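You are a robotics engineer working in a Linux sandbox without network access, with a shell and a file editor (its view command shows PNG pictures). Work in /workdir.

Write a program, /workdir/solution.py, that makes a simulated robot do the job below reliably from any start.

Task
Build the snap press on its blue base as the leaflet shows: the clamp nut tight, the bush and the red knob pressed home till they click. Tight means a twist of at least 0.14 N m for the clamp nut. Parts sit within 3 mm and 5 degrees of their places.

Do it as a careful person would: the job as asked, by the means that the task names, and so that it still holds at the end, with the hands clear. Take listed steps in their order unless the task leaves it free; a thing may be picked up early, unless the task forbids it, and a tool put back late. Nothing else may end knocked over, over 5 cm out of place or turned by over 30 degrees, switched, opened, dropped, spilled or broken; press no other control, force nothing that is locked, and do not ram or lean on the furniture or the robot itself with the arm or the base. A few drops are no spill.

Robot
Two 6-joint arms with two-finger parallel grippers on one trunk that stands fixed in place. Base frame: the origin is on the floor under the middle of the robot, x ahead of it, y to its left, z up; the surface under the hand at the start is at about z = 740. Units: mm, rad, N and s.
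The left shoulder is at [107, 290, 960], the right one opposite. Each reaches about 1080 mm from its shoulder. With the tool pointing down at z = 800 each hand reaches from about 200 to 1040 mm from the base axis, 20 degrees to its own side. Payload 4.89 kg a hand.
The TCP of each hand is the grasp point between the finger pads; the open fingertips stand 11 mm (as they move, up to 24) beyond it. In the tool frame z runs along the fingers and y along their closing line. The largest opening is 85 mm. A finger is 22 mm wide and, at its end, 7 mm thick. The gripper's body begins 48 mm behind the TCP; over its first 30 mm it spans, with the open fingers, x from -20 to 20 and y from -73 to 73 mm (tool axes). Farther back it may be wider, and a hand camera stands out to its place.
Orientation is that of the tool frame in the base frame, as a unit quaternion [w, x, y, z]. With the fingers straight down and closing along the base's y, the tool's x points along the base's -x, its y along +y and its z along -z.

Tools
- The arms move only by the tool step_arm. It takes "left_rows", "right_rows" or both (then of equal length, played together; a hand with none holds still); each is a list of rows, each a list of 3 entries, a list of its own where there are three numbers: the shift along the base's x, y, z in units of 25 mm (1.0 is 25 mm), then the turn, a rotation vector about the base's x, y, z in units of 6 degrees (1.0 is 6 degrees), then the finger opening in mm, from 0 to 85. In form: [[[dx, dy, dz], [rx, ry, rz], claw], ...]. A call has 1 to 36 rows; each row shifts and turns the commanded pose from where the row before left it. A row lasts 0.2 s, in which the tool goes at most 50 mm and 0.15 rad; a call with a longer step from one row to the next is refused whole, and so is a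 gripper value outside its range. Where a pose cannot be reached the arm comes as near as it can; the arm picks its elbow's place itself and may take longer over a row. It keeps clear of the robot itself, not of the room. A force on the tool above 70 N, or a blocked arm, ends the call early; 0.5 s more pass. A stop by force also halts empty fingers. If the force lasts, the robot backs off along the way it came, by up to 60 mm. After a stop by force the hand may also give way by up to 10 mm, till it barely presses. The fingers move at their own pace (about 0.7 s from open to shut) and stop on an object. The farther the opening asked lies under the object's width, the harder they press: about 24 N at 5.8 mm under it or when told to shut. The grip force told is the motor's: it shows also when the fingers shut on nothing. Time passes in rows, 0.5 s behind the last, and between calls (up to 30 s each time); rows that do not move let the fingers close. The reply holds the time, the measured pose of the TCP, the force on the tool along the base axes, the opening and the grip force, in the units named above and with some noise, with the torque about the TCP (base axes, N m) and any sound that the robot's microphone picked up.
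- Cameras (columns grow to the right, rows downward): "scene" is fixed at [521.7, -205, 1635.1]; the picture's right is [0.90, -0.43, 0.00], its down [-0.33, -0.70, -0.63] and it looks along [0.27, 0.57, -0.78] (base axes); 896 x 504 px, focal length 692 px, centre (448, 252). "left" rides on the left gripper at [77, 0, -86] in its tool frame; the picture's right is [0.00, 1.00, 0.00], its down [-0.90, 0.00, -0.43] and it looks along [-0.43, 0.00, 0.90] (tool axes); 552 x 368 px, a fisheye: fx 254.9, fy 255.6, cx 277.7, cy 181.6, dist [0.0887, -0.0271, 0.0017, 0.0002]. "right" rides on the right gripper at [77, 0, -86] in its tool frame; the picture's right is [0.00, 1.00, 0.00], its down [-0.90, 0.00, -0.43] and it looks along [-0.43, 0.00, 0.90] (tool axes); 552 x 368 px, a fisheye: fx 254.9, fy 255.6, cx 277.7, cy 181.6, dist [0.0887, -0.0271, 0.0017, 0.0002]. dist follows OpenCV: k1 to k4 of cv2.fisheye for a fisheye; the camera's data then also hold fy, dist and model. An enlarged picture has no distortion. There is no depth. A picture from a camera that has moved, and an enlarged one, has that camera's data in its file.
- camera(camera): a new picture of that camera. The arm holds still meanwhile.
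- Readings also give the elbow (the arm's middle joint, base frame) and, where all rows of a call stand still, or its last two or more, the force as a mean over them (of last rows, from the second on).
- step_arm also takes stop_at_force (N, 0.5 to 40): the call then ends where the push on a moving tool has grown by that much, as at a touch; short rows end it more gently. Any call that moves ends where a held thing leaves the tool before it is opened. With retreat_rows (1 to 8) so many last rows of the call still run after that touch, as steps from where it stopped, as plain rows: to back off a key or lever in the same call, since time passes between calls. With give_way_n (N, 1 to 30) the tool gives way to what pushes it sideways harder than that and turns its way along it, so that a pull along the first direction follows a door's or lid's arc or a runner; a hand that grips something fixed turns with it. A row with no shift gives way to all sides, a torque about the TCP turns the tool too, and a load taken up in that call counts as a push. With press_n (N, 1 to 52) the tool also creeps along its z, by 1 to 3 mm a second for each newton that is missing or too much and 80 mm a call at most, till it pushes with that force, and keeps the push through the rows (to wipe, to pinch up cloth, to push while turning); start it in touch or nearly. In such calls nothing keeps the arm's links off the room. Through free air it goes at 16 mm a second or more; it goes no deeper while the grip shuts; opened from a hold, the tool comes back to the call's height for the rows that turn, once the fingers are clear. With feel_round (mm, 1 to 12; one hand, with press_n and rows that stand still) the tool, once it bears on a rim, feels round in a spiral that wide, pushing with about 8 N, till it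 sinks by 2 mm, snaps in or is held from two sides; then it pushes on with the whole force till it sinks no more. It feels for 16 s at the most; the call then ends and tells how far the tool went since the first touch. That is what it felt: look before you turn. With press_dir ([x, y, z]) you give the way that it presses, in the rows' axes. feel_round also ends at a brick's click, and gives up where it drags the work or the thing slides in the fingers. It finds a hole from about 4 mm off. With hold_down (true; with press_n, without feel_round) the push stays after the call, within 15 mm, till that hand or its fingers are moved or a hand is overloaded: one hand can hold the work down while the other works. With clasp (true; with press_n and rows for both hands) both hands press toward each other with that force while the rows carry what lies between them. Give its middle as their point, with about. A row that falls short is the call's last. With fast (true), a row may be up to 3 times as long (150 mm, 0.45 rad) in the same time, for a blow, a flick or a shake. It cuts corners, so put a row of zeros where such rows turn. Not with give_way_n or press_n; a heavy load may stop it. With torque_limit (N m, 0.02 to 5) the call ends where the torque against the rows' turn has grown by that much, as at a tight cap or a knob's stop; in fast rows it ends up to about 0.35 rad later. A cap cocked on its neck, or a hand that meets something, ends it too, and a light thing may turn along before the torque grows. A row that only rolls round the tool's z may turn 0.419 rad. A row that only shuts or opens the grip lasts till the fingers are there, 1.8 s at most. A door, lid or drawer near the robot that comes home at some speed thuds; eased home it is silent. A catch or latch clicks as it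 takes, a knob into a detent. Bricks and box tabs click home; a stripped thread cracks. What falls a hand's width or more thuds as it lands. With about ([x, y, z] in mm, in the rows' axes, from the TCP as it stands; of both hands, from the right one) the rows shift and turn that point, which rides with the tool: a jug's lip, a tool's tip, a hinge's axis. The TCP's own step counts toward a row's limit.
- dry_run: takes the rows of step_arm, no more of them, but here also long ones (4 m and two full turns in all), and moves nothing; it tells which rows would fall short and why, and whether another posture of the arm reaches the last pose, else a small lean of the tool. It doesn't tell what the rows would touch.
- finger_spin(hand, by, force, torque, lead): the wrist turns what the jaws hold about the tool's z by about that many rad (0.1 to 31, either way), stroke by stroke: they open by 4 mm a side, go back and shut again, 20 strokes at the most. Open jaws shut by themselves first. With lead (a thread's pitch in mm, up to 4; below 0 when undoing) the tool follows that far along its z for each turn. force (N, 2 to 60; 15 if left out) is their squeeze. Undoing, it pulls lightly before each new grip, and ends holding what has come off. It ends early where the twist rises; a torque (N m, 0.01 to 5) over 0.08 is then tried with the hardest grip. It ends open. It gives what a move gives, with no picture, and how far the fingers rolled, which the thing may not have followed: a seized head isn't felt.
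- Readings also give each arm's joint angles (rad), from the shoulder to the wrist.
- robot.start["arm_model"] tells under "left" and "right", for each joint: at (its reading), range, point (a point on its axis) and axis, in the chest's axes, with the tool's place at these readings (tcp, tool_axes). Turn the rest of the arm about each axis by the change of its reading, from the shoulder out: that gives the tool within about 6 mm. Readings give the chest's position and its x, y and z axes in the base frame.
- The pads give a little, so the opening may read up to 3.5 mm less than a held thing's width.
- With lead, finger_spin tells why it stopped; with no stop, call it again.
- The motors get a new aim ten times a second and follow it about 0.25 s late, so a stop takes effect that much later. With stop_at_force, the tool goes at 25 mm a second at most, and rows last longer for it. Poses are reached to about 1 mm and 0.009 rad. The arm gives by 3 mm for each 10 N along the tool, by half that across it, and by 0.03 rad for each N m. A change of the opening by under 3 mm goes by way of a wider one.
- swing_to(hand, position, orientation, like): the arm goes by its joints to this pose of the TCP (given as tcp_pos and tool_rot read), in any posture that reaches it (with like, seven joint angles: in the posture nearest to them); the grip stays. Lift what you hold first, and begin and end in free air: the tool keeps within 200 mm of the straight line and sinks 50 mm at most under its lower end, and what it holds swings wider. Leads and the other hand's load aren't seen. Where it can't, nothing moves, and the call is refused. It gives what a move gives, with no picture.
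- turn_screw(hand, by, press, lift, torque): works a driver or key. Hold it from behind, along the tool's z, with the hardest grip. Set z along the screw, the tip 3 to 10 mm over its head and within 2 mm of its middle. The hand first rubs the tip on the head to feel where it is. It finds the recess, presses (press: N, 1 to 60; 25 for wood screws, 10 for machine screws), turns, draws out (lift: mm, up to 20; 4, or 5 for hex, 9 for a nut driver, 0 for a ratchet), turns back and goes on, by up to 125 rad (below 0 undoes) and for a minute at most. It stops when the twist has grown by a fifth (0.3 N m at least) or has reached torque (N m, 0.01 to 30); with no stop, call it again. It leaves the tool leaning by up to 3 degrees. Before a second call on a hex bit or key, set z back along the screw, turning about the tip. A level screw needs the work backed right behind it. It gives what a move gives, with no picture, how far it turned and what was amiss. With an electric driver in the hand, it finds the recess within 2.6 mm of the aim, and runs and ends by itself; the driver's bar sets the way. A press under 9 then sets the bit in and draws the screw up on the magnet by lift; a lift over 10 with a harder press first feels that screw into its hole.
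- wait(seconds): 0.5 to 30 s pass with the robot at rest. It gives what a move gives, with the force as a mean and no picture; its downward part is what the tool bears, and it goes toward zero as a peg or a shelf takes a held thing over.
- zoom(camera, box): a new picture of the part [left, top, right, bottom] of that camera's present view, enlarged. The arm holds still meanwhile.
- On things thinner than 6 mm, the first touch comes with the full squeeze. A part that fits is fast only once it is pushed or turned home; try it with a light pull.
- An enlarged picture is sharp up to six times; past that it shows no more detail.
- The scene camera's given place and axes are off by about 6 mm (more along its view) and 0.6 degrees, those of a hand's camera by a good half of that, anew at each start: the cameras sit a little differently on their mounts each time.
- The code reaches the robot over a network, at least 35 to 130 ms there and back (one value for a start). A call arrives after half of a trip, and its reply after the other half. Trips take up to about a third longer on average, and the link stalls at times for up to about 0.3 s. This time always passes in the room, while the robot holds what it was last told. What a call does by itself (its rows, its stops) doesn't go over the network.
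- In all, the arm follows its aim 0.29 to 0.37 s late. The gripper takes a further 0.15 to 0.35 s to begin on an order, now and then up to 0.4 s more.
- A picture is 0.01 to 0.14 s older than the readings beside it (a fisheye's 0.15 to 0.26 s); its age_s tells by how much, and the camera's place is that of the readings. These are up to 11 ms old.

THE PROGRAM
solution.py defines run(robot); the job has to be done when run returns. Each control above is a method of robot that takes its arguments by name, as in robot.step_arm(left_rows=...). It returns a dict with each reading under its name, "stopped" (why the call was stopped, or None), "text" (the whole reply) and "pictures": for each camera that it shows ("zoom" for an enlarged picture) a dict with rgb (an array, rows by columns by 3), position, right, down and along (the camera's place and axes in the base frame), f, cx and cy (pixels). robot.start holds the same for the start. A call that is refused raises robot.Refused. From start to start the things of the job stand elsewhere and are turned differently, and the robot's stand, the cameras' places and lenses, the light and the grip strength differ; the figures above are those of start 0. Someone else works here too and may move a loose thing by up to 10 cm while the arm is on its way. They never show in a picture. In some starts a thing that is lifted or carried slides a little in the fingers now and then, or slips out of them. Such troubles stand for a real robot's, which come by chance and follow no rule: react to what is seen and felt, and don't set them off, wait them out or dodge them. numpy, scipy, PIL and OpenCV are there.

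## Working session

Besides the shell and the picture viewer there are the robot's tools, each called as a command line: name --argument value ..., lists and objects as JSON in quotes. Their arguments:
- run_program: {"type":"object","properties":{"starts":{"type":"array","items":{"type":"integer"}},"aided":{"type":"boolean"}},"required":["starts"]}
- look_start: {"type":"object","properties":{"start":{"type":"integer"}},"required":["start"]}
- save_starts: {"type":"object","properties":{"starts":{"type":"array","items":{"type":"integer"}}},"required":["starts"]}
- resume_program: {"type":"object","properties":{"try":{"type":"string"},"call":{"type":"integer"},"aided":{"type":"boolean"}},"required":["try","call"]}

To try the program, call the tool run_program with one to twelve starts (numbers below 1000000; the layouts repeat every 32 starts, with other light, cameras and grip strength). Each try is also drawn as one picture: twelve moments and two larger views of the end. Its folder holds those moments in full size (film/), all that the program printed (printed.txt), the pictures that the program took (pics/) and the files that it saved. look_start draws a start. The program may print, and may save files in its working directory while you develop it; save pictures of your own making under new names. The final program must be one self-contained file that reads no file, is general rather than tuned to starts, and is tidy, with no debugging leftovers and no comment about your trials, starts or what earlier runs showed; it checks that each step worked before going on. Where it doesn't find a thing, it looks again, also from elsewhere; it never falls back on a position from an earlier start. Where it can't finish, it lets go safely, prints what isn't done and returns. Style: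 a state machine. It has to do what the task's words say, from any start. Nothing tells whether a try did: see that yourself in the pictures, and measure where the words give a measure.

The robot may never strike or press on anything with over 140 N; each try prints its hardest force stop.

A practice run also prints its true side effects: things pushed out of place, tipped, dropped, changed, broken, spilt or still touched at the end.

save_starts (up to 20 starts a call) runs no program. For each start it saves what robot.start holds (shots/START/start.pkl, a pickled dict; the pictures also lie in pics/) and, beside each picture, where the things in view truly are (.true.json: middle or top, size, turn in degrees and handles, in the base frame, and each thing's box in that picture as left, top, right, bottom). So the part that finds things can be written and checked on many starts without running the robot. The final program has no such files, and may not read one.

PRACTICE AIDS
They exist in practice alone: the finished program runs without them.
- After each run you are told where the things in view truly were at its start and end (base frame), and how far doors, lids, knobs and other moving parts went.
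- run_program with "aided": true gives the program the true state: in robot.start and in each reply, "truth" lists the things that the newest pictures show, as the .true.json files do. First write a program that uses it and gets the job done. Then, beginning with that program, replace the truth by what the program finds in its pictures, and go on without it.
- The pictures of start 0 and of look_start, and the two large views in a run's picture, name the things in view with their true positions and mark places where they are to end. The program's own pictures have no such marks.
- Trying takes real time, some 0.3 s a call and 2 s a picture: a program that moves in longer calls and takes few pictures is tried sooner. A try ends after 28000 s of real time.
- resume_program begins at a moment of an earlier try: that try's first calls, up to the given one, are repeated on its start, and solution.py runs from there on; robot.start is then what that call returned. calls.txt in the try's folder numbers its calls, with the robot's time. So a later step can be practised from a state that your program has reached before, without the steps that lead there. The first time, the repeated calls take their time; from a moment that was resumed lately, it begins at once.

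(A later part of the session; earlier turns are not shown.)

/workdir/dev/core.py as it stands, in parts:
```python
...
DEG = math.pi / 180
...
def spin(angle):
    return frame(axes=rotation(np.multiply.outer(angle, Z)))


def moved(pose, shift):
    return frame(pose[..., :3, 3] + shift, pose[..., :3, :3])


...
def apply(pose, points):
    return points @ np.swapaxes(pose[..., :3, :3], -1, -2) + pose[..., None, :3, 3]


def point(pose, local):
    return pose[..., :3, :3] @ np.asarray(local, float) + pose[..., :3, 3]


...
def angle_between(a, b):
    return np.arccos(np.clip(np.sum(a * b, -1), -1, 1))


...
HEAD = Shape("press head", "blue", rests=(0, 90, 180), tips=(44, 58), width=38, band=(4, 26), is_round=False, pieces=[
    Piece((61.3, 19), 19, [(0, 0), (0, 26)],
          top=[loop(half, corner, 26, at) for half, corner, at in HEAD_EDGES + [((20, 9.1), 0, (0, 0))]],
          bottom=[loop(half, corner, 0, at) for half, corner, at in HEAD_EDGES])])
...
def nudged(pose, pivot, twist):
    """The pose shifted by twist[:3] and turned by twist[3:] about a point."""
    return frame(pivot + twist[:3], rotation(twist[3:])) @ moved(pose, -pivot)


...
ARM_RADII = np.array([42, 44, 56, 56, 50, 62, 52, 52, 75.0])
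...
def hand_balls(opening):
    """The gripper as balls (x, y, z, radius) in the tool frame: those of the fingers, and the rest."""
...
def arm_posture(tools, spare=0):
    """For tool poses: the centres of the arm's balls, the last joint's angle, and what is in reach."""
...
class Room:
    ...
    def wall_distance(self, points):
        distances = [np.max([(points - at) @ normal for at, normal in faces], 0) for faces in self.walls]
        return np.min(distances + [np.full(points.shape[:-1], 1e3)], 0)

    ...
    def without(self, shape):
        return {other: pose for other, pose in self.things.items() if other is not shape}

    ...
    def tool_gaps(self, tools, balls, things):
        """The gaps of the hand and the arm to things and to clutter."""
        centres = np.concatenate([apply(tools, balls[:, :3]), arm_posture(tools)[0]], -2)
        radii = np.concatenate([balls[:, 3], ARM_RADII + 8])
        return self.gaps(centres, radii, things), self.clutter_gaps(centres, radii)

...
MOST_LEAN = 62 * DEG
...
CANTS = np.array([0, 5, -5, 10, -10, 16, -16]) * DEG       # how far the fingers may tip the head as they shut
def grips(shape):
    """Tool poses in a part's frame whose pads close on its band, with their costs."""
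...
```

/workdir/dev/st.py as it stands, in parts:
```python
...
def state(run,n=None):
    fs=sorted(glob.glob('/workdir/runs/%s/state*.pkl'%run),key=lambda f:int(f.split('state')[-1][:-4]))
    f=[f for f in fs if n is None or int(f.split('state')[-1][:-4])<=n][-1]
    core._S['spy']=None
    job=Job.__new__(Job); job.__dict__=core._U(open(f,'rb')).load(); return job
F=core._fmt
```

run_program --starts '[22,23,24,25,26,27,28,29,30,31]' --aided false

```text
start 22: the program ran to its end; ended at 723 s after 316 calls; force stops 0; side effects: none; picture: runs/043_start22/film.png
truly, at the start (base frame, mm): lower die middle [553.0, 263.0, 748.0], turned 53.0 degrees; column spacer middle [829.0, 368.0, 763.0], turned -179.0 degrees; press head middle [678.0, 144.0, 753.0], turned -157.0 degrees; return spring middle [502.0, 275.0, 755.0], turned -117.0 degrees; press ram middle [798.0, 467.0, 795.0], turned -93.0 degrees; clamp nut middle [689.0, 440.0, 748.0], turned 170.0 degrees; guide bush middle [535.0, 429.0, 754.0], turned -160.0 degrees; palm knob middle [792.0, 100.0, 755.0], turned 32.0 degrees; form slice middle [618.0, -53.0, 750.0], turned -97.0 degrees; form neck middle [672.0, 32.0, 759.0], turned -90.0 degrees; form slice middle [722.0, -53.0, 750.0], turned -90.0 degrees; form slice middle [617.0, -173.0, 750.0], turned -91.0 degrees; neck disc middle [782.0, 32.0, 744.0], turned -90.0 degrees; form slice middle [728.0, -173.0, 750.0], turned -84.0 degrees; column collar middle [607.0, -268.0, 745.0], turned -90.0 degrees; form slice middle [836.0, -53.0, 750.0], turned -83.0 degrees
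truly, at the end (base frame, mm): lower die middle [727.0, 347.0, 764.0], turned 53.0 degrees; column spacer middle [727.0, 263.0, 779.0], turned -148.0 degrees; press head middle [727.0, 305.0, 814.0], turned -90.0 degrees; return spring middle [727.0, 348.0, 851.0], turned -43.0 degrees; press ram middle [727.0, 348.0, 839.0], turned -123.0 degrees; clamp nut middle [727.0, 262.0, 836.0], turned 136.0 degrees; guide bush middle [727.0, 347.0, 821.0], turned -160.0 degrees; palm knob middle [726.0, 349.0, 891.0], turned 93.0 degrees; form neck middle [672.0, 32.0, 759.0], turned -90.0 degrees; column collar middle [607.0, -268.0, 745.0], turned -90.0 degrees; ram block middle [823.0, 466.0, 757.0], turned -2.0 degrees
the press is built

start 23: the program ran to its end; ended at 763 s after 305 calls; force stops 0; side effects: none; picture: runs/043_start23/film.png
truly, at the start (base frame, mm): lower die middle [503.0, 468.0, 748.0], turned -54.0 degrees; column spacer middle [488.0, 88.0, 763.0], turned -163.0 degrees; press head middle [539.0, 200.0, 753.0], turned -127.0 degrees; return spring middle [533.0, 353.0, 755.0], turned -91.0 degrees; press ram middle [679.0, 443.0, 795.0], turned -120.0 degrees; clamp nut middle [645.0, 105.0, 748.0], turned -77.0 degrees; guide bush middle [696.0, 522.0, 754.0], turned 113.0 degrees; palm knob middle [416.0, 221.0, 755.0], turned 89.0 degrees; form neck middle [572.0, 32.0, 759.0], turned -90.0 degrees; form slice middle [518.0, -53.0, 750.0], turned -97.0 degrees; form slice middle [622.0, -53.0, 750.0], turned -90.0 degrees; neck disc middle [682.0, 32.0, 744.0], turned -90.0 degrees; form slice middle [736.0, -53.0, 750.0], turned -83.0 degrees; form slice middle [517.0, -173.0, 750.0], turned -91.0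 degrees; form slice middle [628.0, -173.0, 750.0], turned -84.0 degrees; form slice middle [735.0, -173.0, 750.0], turned -92.0 degrees
truly, at the end (base frame, mm): lower die middle [627.0, 347.0, 764.0], turned -129.0 degrees; column spacer middle [627.0, 262.0, 779.0], turned -73.0 degrees; press head middle [627.0, 305.0, 814.0], turned -90.0 degrees; return spring middle [628.0, 348.0, 851.0], turned -75.0 degrees; press ram middle [627.0, 347.0, 839.0], turned -45.0 degrees; clamp nut middle [627.0, 262.0, 836.0], turned -62.0 degrees; guide bush middle [627.0, 347.0, 821.0], turned 166.0 degrees; palm knob middle [627.0, 348.0, 891.0], turned 165.0 degrees; column collar middle [507.0, -268.0, 745.0], turned -90.0 degrees; form slice middle [517.0, -173.0, 750.0], turned -91.0 degrees; form neck middle [572.0, 32.0, 759.0], turned -90.0 degrees; ram block middle [701.0, 430.0, 757.0], turned -30.0 degrees; form foot middle [627.0, -313.0, 762.0], turned -90.0 degrees
the press is built

start 24: the program ran to its end; ended at 714 s after 301 calls; force stops 0; side effects: none; picture: runs/043_start24/film.png
truly, at the start (base frame, mm): lower die middle [711.0, 440.0, 748.0], turned -105.0 degrees; column spacer middle [850.0, 117.0, 763.0], turned -135.0 degrees; press head middle [867.0, 366.0, 753.0], turned -45.0 degrees; return spring middle [595.0, 315.0, 755.0], turned 120.0 degrees; press ram middle [806.0, 471.0, 795.0], turned -83.0 degrees; clamp nut middle [608.0, 193.0, 748.0], turned -140.0 degrees; guide bush middle [882.0, 182.0, 754.0], turned 28.0 degrees; palm knob middle [677.0, 299.0, 755.0], turned -71.0 degrees; form slice middle [668.0, -53.0, 750.0], turned -97.0 degrees; form neck middle [722.0, 32.0, 759.0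], turned -90.0 degrees; form slice middle [667.0, -173.0, 750.0], turned -91.0 degrees; form slice middle [772.0, -53.0, 750.0], turned -90.0 degrees; neck disc middle [832.0, 32.0, 744.0], turned -90.0 degrees; form slice middle [778.0, -173.0, 750.0], turned -84.0 degrees; column collar middle [657.0, -268.0, 745.0], turned -90.0 degrees; form slice middle [886.0, -53.0, 750.0], turned -83.0 degrees
truly, at the end (base frame, mm): lower die middle [777.0, 347.0, 764.0], turned -179.0 degrees; column spacer middle [777.0, 262.0, 779.0], turned -45.0 degrees; press head middle [777.0, 305.0, 814.0], turned -90.0 degrees; return spring middle [776.0, 348.0, 851.0], turned 140.0 degrees; press ram middle [777.0, 348.0, 839.0], turned -112.0 degrees; clamp nut middle [777.0, 262.0, 836.0], turned -139.0 degrees; guide bush middle [777.0, 347.0, 821.0], turned 28.0 degrees; palm knob middle [777.0, 349.0, 891.0], turned -26.0 degrees; form neck middle [722.0, 32.0, 759.0], turned -90.0 degrees; ram block middle [831.0, 475.0, 757.0], turned 7.0 degrees
the press is built

start 25: the program ran to its end; ended at 1068 s after 496 calls; force stops 0; side effects: none; picture: runs/043_start25/film.png
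truly, at the start (base frame, mm): lower die middle [537.0, 250.0, 748.0], turned 112.0 degrees; column spacer middle [681.0, 212.0, 763.0], turned -18.0 degrees; press head middle [753.0, 420.0, 753.0], turned 80.0 degrees; return spring middle [770.0, 596.0, 755.0], turned -104.0 degrees; press ram middle [613.0, 486.0, 795.0], turned -62.0 degrees; guide bush middle [701.0, 606.0, 754.0], turned -20.0 degrees; palm knob middle [523.0, 389.0, 755.0], turned -37.0 degrees; form slice middle [568.0, -3.0, 750.0], turned -97.0 degrees; form neck middle [622.0, 82.0, 759.0], turned -90.0 degrees; form slice middle [672.0, -3.0, 750.0], turned -90.0 degrees; form slice middle [567.0, -123.0, 750.0], turned -91.0 degrees; form slice middle [678.0, -123.0, 750.0], turned -84.0 degrees; neck disc middle [732.0, 82.0, 744.0], turned -90.0 degrees; form slice middle [786.0, -3.0, 750.0], turned -83.0 degrees; column collar middle [557.0, -218.0, 745.0], turned -90.0 degrees; form slice middle [785.0, -123.0, 750.0], turned -92.0 degrees
truly, at the end (base frame, mm): lower die middle [677.0, 397.0, 764.0], turned 109.0 degrees; column spacer middle [677.0, 312.0, 779.0], turned 57.0 degrees; press head middle [677.0, 355.0, 814.0], turned -90.0 degrees; return spring middle [676.0, 399.0, 851.0], turned -44.0 degrees; press ram middle [677.0, 398.0, 839.0], turned 178.0 degrees; clamp nut middle [677.0, 312.0, 836.0], turned -139.0 degrees; guide bush middle [677.0, 397.0, 821.0], turned -90.0 degrees; palm knob middle [677.0, 399.0, 891.0], turned 71.0 degrees; form neck middle [622.0, 82.0, 759.0], turned -90.0 degrees; ram block middle [635.0, 497.0, 757.0], turned 28.0 degrees; column collar middle [557.0, -218.0, 745.0], turned -90.0 degrees; form slice middle [568.0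, -3.0, 750.0], turned -97.0 degrees; neck disc middle [732.0, 82.0, 744.0], turned -90.0 degrees; form slice middle [567.0, -123.0, 750.0], turned -91.0 degrees
setback: the lower die left the fingers
setback: the palm knob left the fingers
setback: the palm knob left the fingers
the press is built

start 26: the program ran to its end; ended at 838 s after 383 calls; force stops 0; side effects: none; picture: runs/043_start26/film.png
truly, at the start (base frame, mm): lower die middle [757.0, 178.0, 748.0], turned -152.0 degrees; column spacer middle [551.0, 505.0, 763.0], turned -158.0 degrees; press head middle [775.0, 358.0, 753.0], turned -45.0 degrees; return spring middle [623.0, 153.0, 755.0], turned -162.0 degrees; press ram middle [724.0, 501.0, 795.0], turned -98.0 degrees; clamp nut middle [791.0, 262.0, 748.0], turned -16.0 degrees; guide bush middle [538.0, 337.0, 754.0], turned -87.0 degrees; palm knob middle [712.0, 111.0, 755.0], turned 116.0 degrees; form slice middle [568.0, -53.0, 750.0], turned -97.0 degrees; form neck middle [622.0, 32.0, 759.0], turned -90.0 degrees; form slice middle [672.0, -53.0, 750.0], turned -90.0 degrees; form slice middle [567.0, -173.0, 750.0], turned -91.0 degrees; neck disc middle [732.0, 32.0, 744.0], turned -90.0 degrees; form slice middle [678.0, -173.0, 750.0], turned -84.0 degrees; form slice middle [786.0, -53.0, 750.0], turned -83.0 degrees; column collar middle [557.0, -268.0, 745.0], turned -90.0 degrees
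truly, at the end (base frame, mm): lower die middle [677.0, 347.0, 764.0], turned -141.0 degrees; column spacer middle [678.0, 262.0, 779.0], turned -67.0 degrees; press head middle [677.0, 305.0, 814.0], turned -90.0 degrees; return spring middle [676.0, 348.0, 851.0], turned -29.0 degrees; press ram middle [677.0, 347.0, 839.0], turned -54.0 degrees; clamp nut middle [677.0, 262.0, 836.0], turned -35.0 degrees; guide bush middle [677.0, 347.0, 821.0], turned -88.0 degrees; palm knob middle [677.0, 348.0, 891.0], turned 71.0 degrees; column collar middle [557.0, -268.0, 745.0], turned -90.0 degrees; form neck middle [622.0, 32.0, 759.0], turned -90.0 degrees; form slice middle [567.0, -173.0, 750.0], turned -91.0 degrees
setback: the lower die left the fingers
setback: the guide bush left the fingers
setback: the return spring is not on its seat
the press is built

start 27: the program ran to its end; ended at 792 s after 342 calls; force stops 0; side effects: none; picture: runs/043_start27/film.png
truly, at the start (base frame, mm): lower die middle [567.0, 393.0, 748.0], turned 15.0 degrees; column spacer middle [668.0, 432.0, 763.0], turned -169.0 degrees; press head middle [754.0, 372.0, 753.0], turned -92.0 degrees; return spring middle [442.0, 363.0, 755.0], turned 155.0 degrees; press ram middle [516.0, 498.0, 795.0], turned -121.0 degrees; clamp nut middle [495.0, 289.0, 748.0], turned 166.0 degrees; guide bush middle [697.0, 533.0, 754.0], turned 26.0 degrees; palm knob middle [552.0, 174.0, 755.0], turned -172.0 degrees; form slice middle [518.0, -53.0, 750.0], turned -97.0 degrees; form neck middle [572.0, 32.0, 759.0], turned -90.0 degrees; ram block middle [537.0, 485.0, 757.0], turned -31.0 degrees; form slice middle [622.0, -53.0, 750.0], turned -90.0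 degrees; form slice middle [517.0, -173.0, 750.0], turned -91.0 degrees
truly, at the end (base frame, mm): lower die middle [627.0, 347.0, 764.0], turned 45.0 degrees; column spacer middle [627.0, 263.0, 779.0], turned -109.0 degrees; press head middle [627.0, 305.0, 814.0], turned -90.0 degrees; return spring middle [628.0, 348.0, 851.0], turned -134.0 degrees; press ram middle [627.0, 347.0, 839.0], turned -169.0 degrees; clamp nut middle [627.0, 262.0, 836.0], turned 170.0 degrees; guide bush middle [627.0, 347.0, 821.0], turned -39.0 degrees; palm knob middle [627.0, 348.0, 891.0], turned -83.0 degrees; ram block middle [537.0, 485.0, 757.0], turned -31.0 degrees; column collar middle [507.0, -268.0, 745.0], turned -90.0 degrees; form slice middle [517.0, -173.0, 750.0], turned -91.0 degrees; form neck middle [572.0, 32.0, 759.0], turned -90.0 degrees; form foot middle [627.0, -313.0, 762.0], turned -90.0 degrees
setback: the return spring is not on its seat
the press is built

start 28: the program ran to its end; ended at 333 s after 143 calls; force stops 0; side effects: none; picture: runs/043_start28/film.png
truly, at the start (base frame, mm): lower die middle [595.0, 353.0, 748.0], turned -61.0 degrees; column spacer middle [732.0, 166.0, 763.0], turned -48.0 degrees; press head middle [698.0, 583.0, 753.0], turned 14.0 degrees; return spring middle [598.0, 163.0, 755.0], turned 2.0 degrees; press ram middle [616.0, 479.0, 795.0], turned -71.0 degrees; clamp nut middle [655.0, 220.0, 748.0], turned -104.0 degrees; guide bush middle [788.0, 289.0, 754.0], turned 159.0 degrees; palm knob middle [557.0, 261.0, 755.0], turned -35.0 degrees; form slice middle [568.0, -3.0, 750.0], turned -97.0 degrees; form neck middle [622.0, 82.0, 759.0], turned -90.0 degrees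; ram block middle [639.0, 487.0, 757.0], turned 19.0 degrees; form slice middle [567.0, -123.0, 750.0], turned -91.0 degrees; form slice middle [672.0, -3.0, 750.0], turned -90.0 degrees; form slice middle [678.0, -123.0, 750.0], turned -84.0 degrees; neck disc middle [732.0, 82.0, 744.0], turned -90.0 degrees
truly, at the end (base frame, mm): lower die middle [677.0, 397.0, 764.0], turned -76.0 degrees; column spacer middle [677.0, 312.0, 779.0], turned 28.0 degrees; press head middle [698.0, 583.0, 753.0], turned 14.0 degrees; return spring middle [598.0, 163.0, 755.0], turned 2.0 degrees; press ram middle [616.0, 479.0, 795.0], turned -71.0 degrees; clamp nut middle [655.0, 220.0, 748.0], turned -104.0 degrees; guide bush middle [788.0, 289.0, 754.0], turned 159.0 degrees; palm knob middle [557.0, 261.0, 755.0], turned -35.0 degrees; form neck middle [622.0, 82.0, 759.0], turned -90.0 degrees; ram block middle [639.0, 487.0, 757.0], turned 19.0 degrees; column collar middle [557.0, -218.0, 745.0], turned -90.0 degrees; form slice middle [568.0, -3.0, 750.0], turned -97.0 degrees; neck disc middle [732.0, 82.0, 744.0], turned -90.0 degrees; form slice middle [567.0, -123.0, 750.0], turned -91.0 degrees
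setback: there is no room to grip the press head
setback: there is no room to grip the press head
setback: there is no room to grip the press head
setback: there is no room to grip the press head
setback: there is no room to grip the press head
setback: there is no room to grip the press head
setback: there is no room to grip the press head
setback: there is no room to grip the press head
setback: there is no room to grip the press head
not done: the press head
not done: the clamp nut
not done: the guide bush
not done: the return spring
not done: the press ram
not done: the palm knob

start 29: the program ran to its end; ended at 867 s after 381 calls; force stops 0; side effects: none; picture: runs/043_start29/film.png
truly, at the start (base frame, mm): lower die middle [520.0, 443.0, 748.0], turned 43.0 degrees; column spacer middle [706.0, 97.0, 763.0], turned 34.0 degrees; press head middle [778.0, 265.0, 753.0], turned 103.0 degrees; return spring middle [595.0, 478.0, 755.0], turned -36.0 degrees; press ram middle [699.0, 468.0, 795.0], turned -78.0 degrees; clamp nut middle [578.0, 315.0, 748.0], turned 56.0 degrees; guide bush middle [654.0, 501.0, 754.0], turned 179.0 degrees; palm knob middle [512.0, 225.0, 755.0], turned -150.0 degrees; form neck middle [622.0, 32.0, 759.0], turned -90.0 degrees; form slice middle [568.0, -53.0, 750.0], turned -97.0 degrees; form slice middle [672.0, -53.0, 750.0], turned -90.0 degrees; neck disc middle [732.0, 32.0, 744.0], turned -90.0 degrees; form slice middle [567.0, -173.0, 750.0], turned -91.0 degrees; form slice middle [786.0, -53.0, 750.0], turned -83.0 degrees; form slice middle [678.0, -173.0, 750.0], turned -84.0 degrees; form slice middle [785.0, -173.0, 750.0], turned -92.0 degrees
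truly, at the end (base frame, mm): lower die middle [677.0, 347.0, 764.0], turned 13.0 degrees; column spacer middle [676.0, 262.0, 779.0], turned 124.0 degrees; press head middle [677.0, 305.0, 814.0], turned -90.0 degrees; return spring middle [677.0, 347.0, 851.0], turned -65.0 degrees; press ram middle [677.0, 347.0, 839.0], turned -33.0 degrees; clamp nut middle [677.0, 262.0, 836.0], turned 58.0 degrees; guide bush middle [677.0, 347.0, 821.0], turned 148.0 degrees; palm knob middle [677.0, 348.0, 891.0], turned -90.0 degrees; column collar middle [557.0, -268.0, 745.0], turned -90.0 degrees; form neck middle [622.0, 32.0, 759.0], turned -90.0 degrees; form slice middle [567.0, -173.0, 750.0], turned -91.0 degrees; ram block middle [723.0, 473.0, 757.0], turned 13.0 degrees
setback: the fingers missed the palm knob
the press is built

start 30: the program ran to its end; ended at 781 s after 341 calls; force stops 0; side effects: none; picture: runs/043_start30/film.png
truly, at the start (base frame, mm): lower die middle [774.0, 358.0, 748.0], turned 122.0 degrees; column spacer middle [581.0, 233.0, 763.0], turned 101.0 degrees; press head middle [800.0, 260.0, 753.0], turned 87.0 degrees; return spring middle [554.0, 401.0, 755.0], turned 45.0 degrees; press ram middle [675.0, 507.0, 795.0], turned -110.0 degrees; clamp nut middle [629.0, 147.0, 748.0], turned -125.0 degrees; guide bush middle [704.0, 258.0, 770.0], turned 143.0 degrees; palm knob middle [567.0, 314.0, 755.0], turned 144.0 degrees; form slice middle [568.0, -53.0, 750.0], turned -97.0 degrees; form neck middle [622.0, 32.0, 759.0], turned -90.0 degrees; form slice middle [672.0, -53.0, 750.0], turned -90.0 degrees; form slice middle [567.0, -173.0, 750.0], turned -91.0 degrees; ram block middle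 [698.0, 498.0, 757.0], turned -20.0 degrees
truly, at the end (base frame, mm): lower die middle [677.0, 347.0, 764.0], turned 123.0 degrees; column spacer middle [677.0, 263.0, 779.0], turned 50.0 degrees; press head middle [677.0, 305.0, 814.0], turned -90.0 degrees; return spring middle [676.0, 348.0, 851.0], turned 61.0 degrees; press ram middle [677.0, 348.0, 839.0], turned -170.0 degrees; clamp nut middle [677.0, 262.0, 836.0], turned -109.0 degrees; guide bush middle [677.0, 347.0, 821.0], turned 162.0 degrees; palm knob middle [676.0, 349.0, 891.0], turned -155.0 degrees; column collar middle [557.0, -268.0, 745.0], turned -90.0 degrees; form neck middle [622.0, 32.0, 759.0], turned -90.0 degrees; ram block middle [698.0, 498.0, 757.0], turned -20.0 degrees; form slice middle [567.0, -173.0, 750.0], turned -91.0 degrees
the press is built

start 31: the program ran to its end; ended at 841 s after 342 calls; force stops 0; side effects: none; picture: runs/043_start31/film.png
truly, at the start (base frame, mm): lower die middle [561.0, 327.0, 748.0], turned -89.0 degrees; column spacer middle [499.0, 75.0, 763.0], turned 180.0 degrees; press head middle [720.0, 336.0, 753.0], turned -88.0 degrees; return spring middle [627.0, 142.0, 755.0], turned 107.0 degrees; press ram middle [679.0, 467.0, 795.0], turned -96.0 degrees; clamp nut middle [495.0, 168.0, 748.0], turned -55.0 degrees; guide bush middle [621.0, 286.0, 770.0], turned 146.0 degrees; palm knob middle [466.0, 345.0, 755.0], turned 153.0 degrees; form neck middle [572.0, 32.0, 759.0], turned -90.0 degrees; form slice middle [518.0, -53.0, 750.0], turned -97.0 degrees; form slice middle [622.0, -53.0, 750.0], turned -90.0 degrees; form slice middle [517.0, -173.0, 750.0], turned -91.0 degrees; neck disc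 middle [682.0, 32.0, 744.0], turned -90.0 degrees; form slice middle [628.0, -173.0, 750.0], turned -84.0 degrees
truly, at the end (base frame, mm): lower die middle [627.0, 347.0, 764.0], turned -89.0 degrees; column spacer middle [627.0, 262.0, 779.0], turned -86.0 degrees; press head middle [627.0, 305.0, 814.0], turned -90.0 degrees; return spring middle [628.0, 348.0, 851.0], turned -178.0 degrees; press ram middle [627.0, 348.0, 839.0], turned -51.0 degrees; clamp nut middle [627.0, 262.0, 836.0], turned -54.0 degrees; guide bush middle [627.0, 347.0, 821.0], turned -124.0 degrees; palm knob middle [628.0, 349.0, 891.0], turned -177.0 degrees; column collar middle [507.0, -268.0, 745.0], turned -90.0 degrees; form slice middle [517.0, -173.0, 750.0], turned -91.0 degrees; form neck middle [572.0, 32.0, 759.0], turned -90.0 degrees; form foot middle [627.0, -313.0, 762.0], turned -90.0 degrees; ram block middle [704.0, 464.0, 757.0], turned -6.0 degrees
the press is built
```

View /workdir/runs/043_start28/film.png

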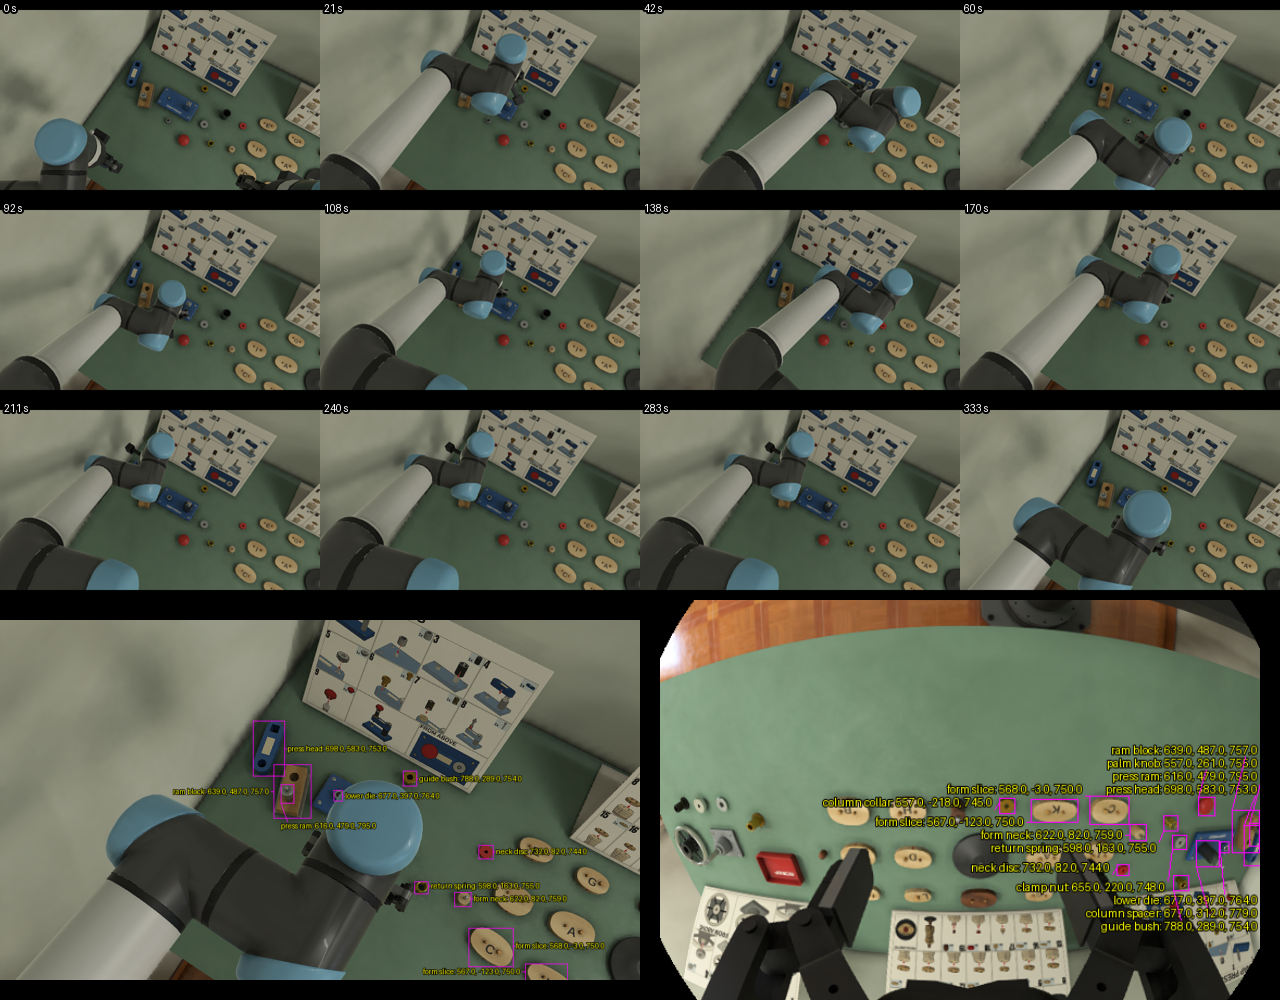

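```bash
cd /workdir && ls runs/043_start28 runs/043_start28/pics | head -90; cat runs/043_start28/printed.txt; cat build.sh; ls dev; cp solution.py dev/final_043.py
```

```text
runs/043_start28:
calls.txt
film
film.png
pics
printed.txt
solution.py

runs/043_start28/pics:
000_left.json
000_left.png
000_right.json
000_right.png
000_scene.json
000_scene.png
004_left.json
004_left.png
006_left.json
006_left.png
007_zoom.json
007_zoom.png
010_zoom.json
010_zoom.png
012_zoom.json
012_zoom.png
015_zoom.json
015_zoom.png
017_zoom.json
017_zoom.png
020_zoom.json
020_zoom.png
023_zoom.json
023_zoom.png
025_zoom.json
025_zoom.png
028_zoom.json
028_zoom.png
030_zoom.json
030_zoom.png
033_left.json
033_left.png
034_zoom.json
034_zoom.png
035_zoom.json
035_zoom.png
036_zoom.json
036_zoom.png
037_zoom.json
037_zoom.png
038_zoom.json
038_zoom.png
039_zoom.json
039_zoom.png
040_zoom.json
040_zoom.png
041_zoom.json
041_zoom.png
044_left.json
044_left.png
045_zoom.json
045_zoom.png
048_left.json
048_left.png
050_left.json
050_left.png
053_zoom.json
053_zoom.png
054_left.json
054_left.png
072_zoom.json
072_zoom.png
081_zoom.json
081_zoom.png
084_zoom.json
084_zoom.png
087_zoom.json
087_zoom.png
088_left.json
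088_left.png
106_zoom.json
106_zoom.png
116_zoom.json
116_zoom.png
119_zoom.json
119_zoom.png
121_zoom.json
121_zoom.png
122_left.json
122_left.png
127_zoom.json
setback: there is no room to grip the press head
setback: there is no room to grip the press head
setback: there is no room to grip the press head
setback: there is no room to grip the press head
setback: there is no room to grip the press head
setback: there is no room to grip the press head
setback: there is no room to grip the press head
setback: there is no room to grip the press head
setback: there is no room to grip the press head
not done: the press head
not done: the clamp nut
not done: the guide bush
not done: the return spring
not done: the press ram
not done: the palm knob
#!/bin/sh
cd /workdir; cat src/[0-9]*.py dev/wrap.py > dev/core.py; cp dev/core.py solution.py
[ -n "$1" ] && echo "_RESUME = ('$1', $2)" >> solution.py
python3 -c "import ast;ast.parse(open('solution.py').read())"
ba.py
ba2.py
base.py
core.py
e1.py
e10.py
e11.py
e12.py
e13.py
e2.py
e3.py
e4.py
e5.py
e6.py
e7.py
e8.py
e9.py
ed.py
fitdims.py
idstat.py
o1.py
o2.py
o3.py
ov.py
pz.py
replay.py
slips.py
st.py
sum.sh
t1.py
t10.py
t11.py
t12.py
t13.py
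t14.py
t15.py
t16.py
t17.py
t18.py
t19.py
t2.py
t20.py
t21.py
t22.py
t23.py
t24.py
t25.py
t3.py
t4.py
t5.py
t6.py
t7.py
t8.py
t9.py
tt.py
vt.py
wrap.py
```

```bash
cd /workdir && cat dev/wrap.py dev/st.py dev/t24.py dev/ed.py; cat dev/t25.py | head -60
```

```text
# ---- dev wrapper
import pickle as _pk, time as _time, traceback as _tb, zlib as _zl
np.set_printoptions(suppress=True, precision=2, linewidth=200)
def _fmt(a):
    if isinstance(a, Shape): return a.name
    if isinstance(a, np.ndarray) and a.shape == (4, 4):
        return '<%.1f %.1f %.1f t%.1f y%.0f>' % (*a[:3, 3], angle_between(a[:3, 2], Z) / DEG, heading(a[:3, 0]) / DEG)
    if isinstance(a, (float, np.floating)): return '%.2f' % a
    return str(a)
_S = {'n': 0, 't': 0, 'truth': {}}
def trace(*a): print('[%d %.0fs]' % (_S['n'], _S['t']), *map(_fmt, a), flush=True, file=_S.get('out'))
class _Spy:
    def __init__(s, robot): s.r = robot; s.start = robot.start; s.Refused = robot.Refused; s.log = [('start', {}, robot.start)]
    def __getattr__(s, name):
        f = getattr(s.r, name)
        def call(**k):
            if _time.process_time() > 1800: raise RuntimeError('cpu guard')
            r = f(**k); s.log.append((name, k, r)); _S['n'] += 1; _S['t'] = r.get('time_s', _S['t'])
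            for t in r.get('truth', []): _S['truth'][t['name']] = t
            ex = [l for l in r.get('text', '').split('\n') if not l.startswith(('left_', 'right_', 'time_s', 'chest', 'left joints', 'right joints'))]
            if name not in ('camera', 'zoom') and ex:
                trace('   ', name, r.get('left_tcp_pos'), 'F', r.get('left_force'), 'gap', r.get('left_finger_gap'), [e.replace('the commanded pose', 'cmd').replace('the force on the tool changed by as much as was asked', 'TOUCH').split('; cmd')[0][:170] for e in ex])
            return r
        return call
_SH = {s.name: s for s in (BASE, *LOOSE)}
class _P(_pk.Pickler):
    def persistent_id(s, o): return ('cls', o.__name__) if isinstance(o, type) and globals().get(o.__name__) is o and o.__module__ == Job.__module__ else o.name if isinstance(o, Shape) else 'robot' if isinstance(o, _Spy) else 'view' if isinstance(o, View) and o is not _S['job'].eye.lens else None
class _U(_pk.Unpickler):
    def persistent_load(s, n): return globals()[n[1]] if isinstance(n, tuple) else _S['spy'] if n == 'robot' else None if n == 'view' else _SH[n]
_choose = Job.choose
def choose(self):
    _S['job'] = self
    if _S.get('out'):
        with open('state%d.pkl' % _S['n'], 'wb') as f: _P(f).dump({k: v for k, v in self.__dict__.items() if not callable(v) or isinstance(v, _Spy)})
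    return _choose(self)
Job.choose = choose
_RESUME = None
def _run(robot):
    _S['spy'] = robot
    if _RESUME is None: job = Job(robot)
    else:
        job = Job.__new__(Job); job.__dict__ = _U(open('/workdir/runs/%s/state%d.pkl' % _RESUME, 'rb')).load(); job.park_right_arm = job.choose; _S['n'] = _RESUME[1]
    _S['job'] = job
    job.run()
def run(robot):
    spy = _Spy(robot); t = _time.time()
    if type(robot).__name__ != 'Fake': _S['out'] = open('trace.txt', 'w')
    try: _run(spy)
    except Exception: print(_tb.format_exc()[-900:])
    finally:
        trace('TRUTH', [(t['name'].split()[-1], t['centre'], t['tilt']) for t in _S['truth'].values() if t['name'] in _SH])
        print('real', round(_time.time() - t), 'cpu', round(_time.process_time()))
        if type(robot).__name__ != 'Fake':
            for _, _, r in spy.log:
                for p in r.get('pictures', {}).values():
                    if not isinstance(p['rgb'], bytes): p['rgb'] = cv2.imencode('.png', p['rgb'])[1].tobytes()
            _pk.dump(spy.log, open('log.pkl', 'wb'))
import sys; sys.path.insert(0,'/workdir/dev')
import core,glob
from core import *
def state(run,n=None):
    fs=sorted(glob.glob('/workdir/runs/%s/state*.pkl'%run),key=lambda f:int(f.split('state')[-1][:-4]))
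    f=[f for f in fs if n is None or int(f.split('state')[-1][:-4])<=n][-1]
    core._S['spy']=None
    job=Job.__new__(Job); job.__dict__=core._U(open(f,'rb')).load(); return job
F=core._fmt
import sys
from replay import *
log=loadlog(sys.argv[1]); off=int(sys.argv[2]); a,b=int(sys.argv[3]),int(sys.argv[4]); names=sys.argv[5:]
last=None
for i in range(a-off,min(b+1-off,len(log))):
    n,k,r=log[i]
    T=[(t['name'].split()[-1],t['centre'],t['tilt']) for t in r.get('truth',[]) if t['name'].split()[-1] in names]
    if T!=last: print(i+off,n,r.get('left_tcp_pos'),r.get('left_force'),*T)
    last=T
def sub(f,a,b,n=1):
    f='/workdir/src/'+f
    s=open(f).read(); assert a in s,(f,a); open(f,'w').write(s.replace(a,b,n))
def between(f,a,b,new):
    f='/workdir/src/'+f
    s=open(f).read(); i=s.index(a); j=s.index(b,i) if b else len(s); open(f,'w').write(s[:i]+new+s[j:])
from st import *
from replay import loadlog
import re
for f in sorted(glob.glob('/workdir/runs/0[23]*/trace.txt')):
    t=open(f).read()
    for m in re.finditer(r'\[(\d+) \S+ == follow_slip (.*)',t):
        run=f.split('/')[-2]; n=int(m[1]); first=int(re.match(r'\[(\d+)',t)[1])
        try: job=state(run,n)
        except Exception as e: print(run,'no state'); continue
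        log=loadlog(run); r=log[n-first][2]
        class R:
            def wait(s,seconds): return r
        arm=job.arm; arm.robot=R(); arm.opening=0; job.room.things.pop(core._SH[m[2]],None)
        print(run,n,m[2],r['left_finger_gap'],r['left_tcp_pos'],arm.still_pinches())
```

```bash
cd /workdir && ls runs/043_start28/pics | grep png | tail -20; sed -n 118,135p runs/043_start28/calls.txt | cut -c1-220; grep -n "trace(" src/*.py | cut -c1-170
```

```text
116_zoom.png
119_zoom.png
121_zoom.png
122_left.png
127_zoom.png
128_left.png
133_zoom.png
134_left.png
139_zoom.png
140_left.png
145_zoom.png
146_left.png
151_zoom.png
152_left.png
157_zoom.png
158_left.png
163_zoom.png
164_left.png
169_zoom.png
170_left.png
118 261.7 s step_arm
119 261.8 s zoom
120 262.4 s camera
121 268.3 s step_arm
122 269.5 s step_arm
123 276.1 s step_arm
124 276.2 s zoom
125 276.8 s camera
126 282.7 s step_arm
127 283.9 s step_arm
128 290.6 s step_arm
129 290.8 s zoom
130 291.4 s camera
131 297.5 s step_arm
132 298.7 s step_arm
133 305.6 s step_arm
134 305.7 s zoom
135 306.3 s camera
src/50_eye.py:254:            trace("label", pose, agrees)
src/50_eye.py:276:                    trace("gone", shape, masks[shape.colour][plain].mean())
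src/50_eye.py:322:        trace("identify", blob.colour, blob.middle, blob.area, shape, pose, rating)
src/50_eye.py:339:            trace("hunt", blob.colour, blob.middle, blob.area, shape, fits[-1][1], fits[-1][0])
src/50_eye.py:353:        trace("ram", pose, support(RAM, pose, view))
src/50_eye.py:366:        trace("confirm", shape, pose, rating, pose[:3, 3] - guess[:3, 3])
src/50_eye.py:415:        trace("in hand", shape, pose, rating, "level/closing/up", (point(pose, pad) - point(guess, pad)) @ np.array([level, closing, up]).T, "swing", ro
src/50_eye.py:431:        trace("measure", shape, pose, rating, "off", pose[:3, 3] - guess[:3, 3])
src/50_eye.py:445:                trace("base", blob.middle, blob.area, fits[-1][1], fits[-1][0])
src/50_eye.py:493:    trace("adjust", fit.x, np.sqrt(np.mean(fit.fun ** 2)))
src/90_job.py:72:            trace("==", state.__name__, self.wanted)
src/90_job.py:77:                trace("SETBACK", trouble)
src/90_job.py:120:        trace(self.room.front, self.room.walls[0][0][0], self.room.walls[1][0][0], self.room.walls[1][1][0], self.room.things[BASE])
src/90_job.py:170:                trace("plan", shape, play, endwise, "pick", move.tool, "goal", move.goal, move.to_seat, "place", move.goal @ inverse(move.in_hand))
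src/90_job.py:295:            trace("lowered", self.height(), miss)
src/90_job.py:298:                trace("felt", self.height(), point(arm.part, mouth) - point(goal, mouth))
```

```bash
cd /workdir && ./build.sh
```

```text
(no output)
```

run_program --starts '[28]' --aided true

```text
start 28: the program ran to its end; ended at 336 s after 146 calls; force stops 0; side effects: none; picture: runs/044_start28/film.png
truly, at the start (base frame, mm): lower die middle [595.0, 353.0, 748.0], turned -61.0 degrees; column spacer middle [732.0, 166.0, 763.0], turned -48.0 degrees; press head middle [698.0, 583.0, 753.0], turned 14.0 degrees; return spring middle [598.0, 163.0, 755.0], turned 2.0 degrees; press ram middle [616.0, 479.0, 795.0], turned -71.0 degrees; clamp nut middle [655.0, 220.0, 748.0], turned -104.0 degrees; guide bush middle [788.0, 289.0, 754.0], turned 159.0 degrees; palm knob middle [557.0, 261.0, 755.0], turned -35.0 degrees; form slice middle [568.0, -3.0, 750.0], turned -97.0 degrees; form neck middle [622.0, 82.0, 759.0], turned -90.0 degrees; ram block middle [639.0, 487.0, 757.0], turned 19.0 degrees; form slice middle [567.0, -123.0, 750.0], turned -91.0 degrees; form slice middle [672.0, -3.0, 750.0], turned -90.0 degrees; form slice middle [678.0, -123.0, 750.0], turned -84.0 degrees; neck disc middle [732.0, 82.0, 744.0], turned -90.0 degrees
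truly, at the end (base frame, mm): lower die middle [677.0, 397.0, 764.0], turned -76.0 degrees; column spacer middle [678.0, 312.0, 779.0], turned 27.0 degrees; press head middle [698.0, 583.0, 753.0], turned 14.0 degrees; return spring middle [598.0, 163.0, 755.0], turned 2.0 degrees; press ram middle [616.0, 479.0, 795.0], turned -71.0 degrees; clamp nut middle [655.0, 220.0, 748.0], turned -104.0 degrees; guide bush middle [788.0, 289.0, 754.0], turned 159.0 degrees; palm knob middle [557.0, 261.0, 755.0], turned -35.0 degrees; form neck middle [622.0, 82.0, 759.0], turned -90.0 degrees; ram block middle [639.0, 487.0, 757.0], turned 19.0 degrees; column collar middle [557.0, -218.0, 745.0], turned -90.0 degrees; form slice middle [568.0, -3.0, 750.0], turned -97.0 degrees; neck disc middle [732.0, 82.0, 744.0], turned -90.0 degrees; form slice middle [567.0, -123.0, 750.0], turned -91.0 degrees
setback: there is no room to grip the press head
setback: there is no room to grip the press head
setback: there is no room to grip the press head
setback: there is no room to grip the press head
setback: there is no room to grip the press head
setback: there is no room to grip the press head
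setback: there is no room to grip the press head
setback: there is no room to grip the press head
setback: there is no room to grip the press head
not done: the press head
not done: the clamp nut
not done: the guide bush
not done: the return spring
not done: the press ram
not done: the palm knob
real 454 cpu 138
```

```bash
cd /workdir && cat > dev/t26.py <<'E'
from st import *
job=state('044_start28',100)
room,arm=job.room,job.arm
print(room.walls, room.front, room.right)
for s,p in room.things.items(): print(s.name,F(p))
print(len(room.clutter))
shape=HEAD
G,c=grips(shape); G=np.concatenate([G,G@spin(math.pi)])
pose=room.things[HEAD]
for cant in CANTS:
    P=nudged(pose,point(pose,shape.middle),np.r_[abs(cant)*19*Z,cant*pose[:3,0]])
    T=P@G
    lean=angle_between(T[:,:3,2],-Z); ok=lean<MOST_LEAN+.01
    out=[]
    for play in (14,7):
        ajar=np.vstack(hand_balls(38+play))
        a,roll,reach=arm_posture(T,5); reach&=arm_posture(moved(T,45*Z),5)[2]
        wa=(room.wall_distance(a)-ARM_RADII); 
        hb=apply(T,ajar[:,:3]); wh=(room.wall_distance(hb)-ajar[:,3]); fl=(hb[...,2]-ajar[:,3]).min(-1)-room.table
        g=room.tool_gaps(T,ajar,room.without(shape))[0]
        m=ok&reach&(fl>1.2)
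        sc=np.minimum(np.minimum(wa.min(-1)-16,wh.min(-1)-6.5),g); sc[~m]=-99
        k=np.argmax(sc)
        print('cant',round(cant/DEG),play,'n',m.sum(),'best',round(sc[k],1),F(T[k]),'arm',wa[k].round(),'hand',wh[k].min().round(1),wh[k].argmin(),len(ajar),'gap',g[k].round(1))
E
cd dev && python3 t26.py; grep -n "==\|confirm\|SETB" ../runs/044_start28/trace.txt | sed -n 14,26p | cut -c1-200
```

```text
[[(array([  0., 645.,   0.]), array([-0., -1., -0.]))], [(array([832.  ,   0.  , 740.52]), array([-0.82,  0.  ,  0.57])), (array([  0., 150.,   0.]), array([-0., -1., -0.]))], [(array([1002.,    0.,    0.]), array([-1., -0., -0.]))]] 100.0 25.0
base <676.9 357.2 740.5 t0.0 y90>
ram block <638.5 487.7 740.5 t0.0 y20>
press ram <615.2 479.7 744.5 t0.1 y-0>
palm knob <556.6 261.9 740.5 t0.0 y0>
return spring <598.1 164.1 740.5 t0.0 y0>
guide bush <787.4 290.0 740.5 t0.0 y-0>
clamp nut <655.0 221.3 740.5 t0.0 y0>
press head <696.7 582.5 740.4 t0.0 y-166>
lower die <677.0 397.4 756.6 t0.3 y90>
column spacer <677.5 312.0 756.0 t0.2 y90>
215
cant 0 14 n 326 best -39.1 <647.9 570.5 774.9 t140.0 y-166> arm [ 55.  60.  55.  97.  46. -23.   0.  14.   4.] hand 17.5 73 116 gap -3.3
cant 0 7 n 318 best -39.1 <647.9 570.5 774.9 t140.0 y-166> arm [ 55.  60.  55.  97.  46. -23.   0.  14.   4.] hand 17.8 78 116 gap -3.3
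cant 5 14 n 318 best -47.5 <644.4 571.3 773.4 t129.9 y-160> arm [ 50.  54.  49.  88.  39. -27. -14. -11. -32.] hand 14.8 78 116 gap 4.7
cant 5 7 n 310 best -47.5 <644.4 571.3 773.4 t129.9 y-160> arm [ 50.  54.  49.  88.  39. -27. -14. -11. -32.] hand 15.0 78 116 gap 4.3
cant -5 14 n 318 best -27.7 <648.3 568.7 776.5 t139.8 y-170> arm [ 66.  74.  73. 111.  59. -12.  11.  23.  13.] hand 21.7 73 116 gap -10.1
cant -5 7 n 310 best -27.7 <648.3 568.7 776.5 t139.8 y-170> arm [ 66.  74.  73. 111.  59. -12.  11.  23.  13.] hand 24.9 73 116 gap -9.9
cant 10 14 n 304 best -55.8 <644.1 572.9 774.8 t129.3 y-155> arm [ 41.  42.  34.  76.  29. -36. -23. -20. -40.] hand 9.2 78 116 gap 9.4
cant 10 7 n 301 best -55.8 <644.1 572.9 774.8 t129.3 y-155> arm [ 41.  42.  34.  76.  29. -36. -23. -20. -40.] hand 9.4 78 116 gap 10.6
cant -10 14 n 308 best -16.2 <648.7 566.9 777.9 t139.0 y-174> arm [ 78.  88.  90. 125.  71.  -0.  21.  33.  22.] hand 26.4 73 116 gap -14.8
cant -10 7 n 302 best -16.2 <648.7 566.9 777.9 t139.0 y-174> arm [ 78.  88.  90. 125.  71.  -0.  21.  33.  22.] hand 29.4 73 116 gap -13.2
cant 16 14 n 292 best -65.9 <643.6 574.7 776.4 t128.2 y-148> arm [ 30.  28.  17.  62.  17. -47. -34. -30. -50.] hand 3.1 78 116 gap 15.3
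cant 16 7 n 284 best -65.9 <643.6 574.7 776.4 t128.2 y-148> arm [ 30.  28.  17.  62.  17. -47. -34. -30. -50.] hand 3.5 78 116 gap 17.3
cant -16 14 n 292 best -8.6 <657.7 568.8 772.7 t146.4 y-175> arm [ 86.  99. 105. 138.  82.   9.  35.  52.  46.] hand 27.7 73 116 gap -8.6
cant -16 7 n 284 best -8.6 <657.7 568.8 772.7 t146.4 y-175> arm [ 86.  99. 105. 138.  82.   9.  35.  52.  46.] hand 30.6 73 116 gap -8.6
36:[73 137s] == pick column spacer
37:[87 167s] == fit column spacer
41:[96 189s] == check column spacer
43:[100 196s] == accept column spacer
44:[100 196s] == choose column spacer
45:[100 196s] == approach press head
46:[102 205s] confirm press head <697.7 582.4 740.4 t0.0 y-166> 0.83 [ 0.97 -0.03 -0.02]
47:[103 205s] == make_room press head
48:[103 205s] SETBACK there is no room to grip the press head
49:[103 205s] == recover press head
50:[105 213s] == review press head
51:[105 213s] == choose press head
52:[105 213s] == approach press head
```

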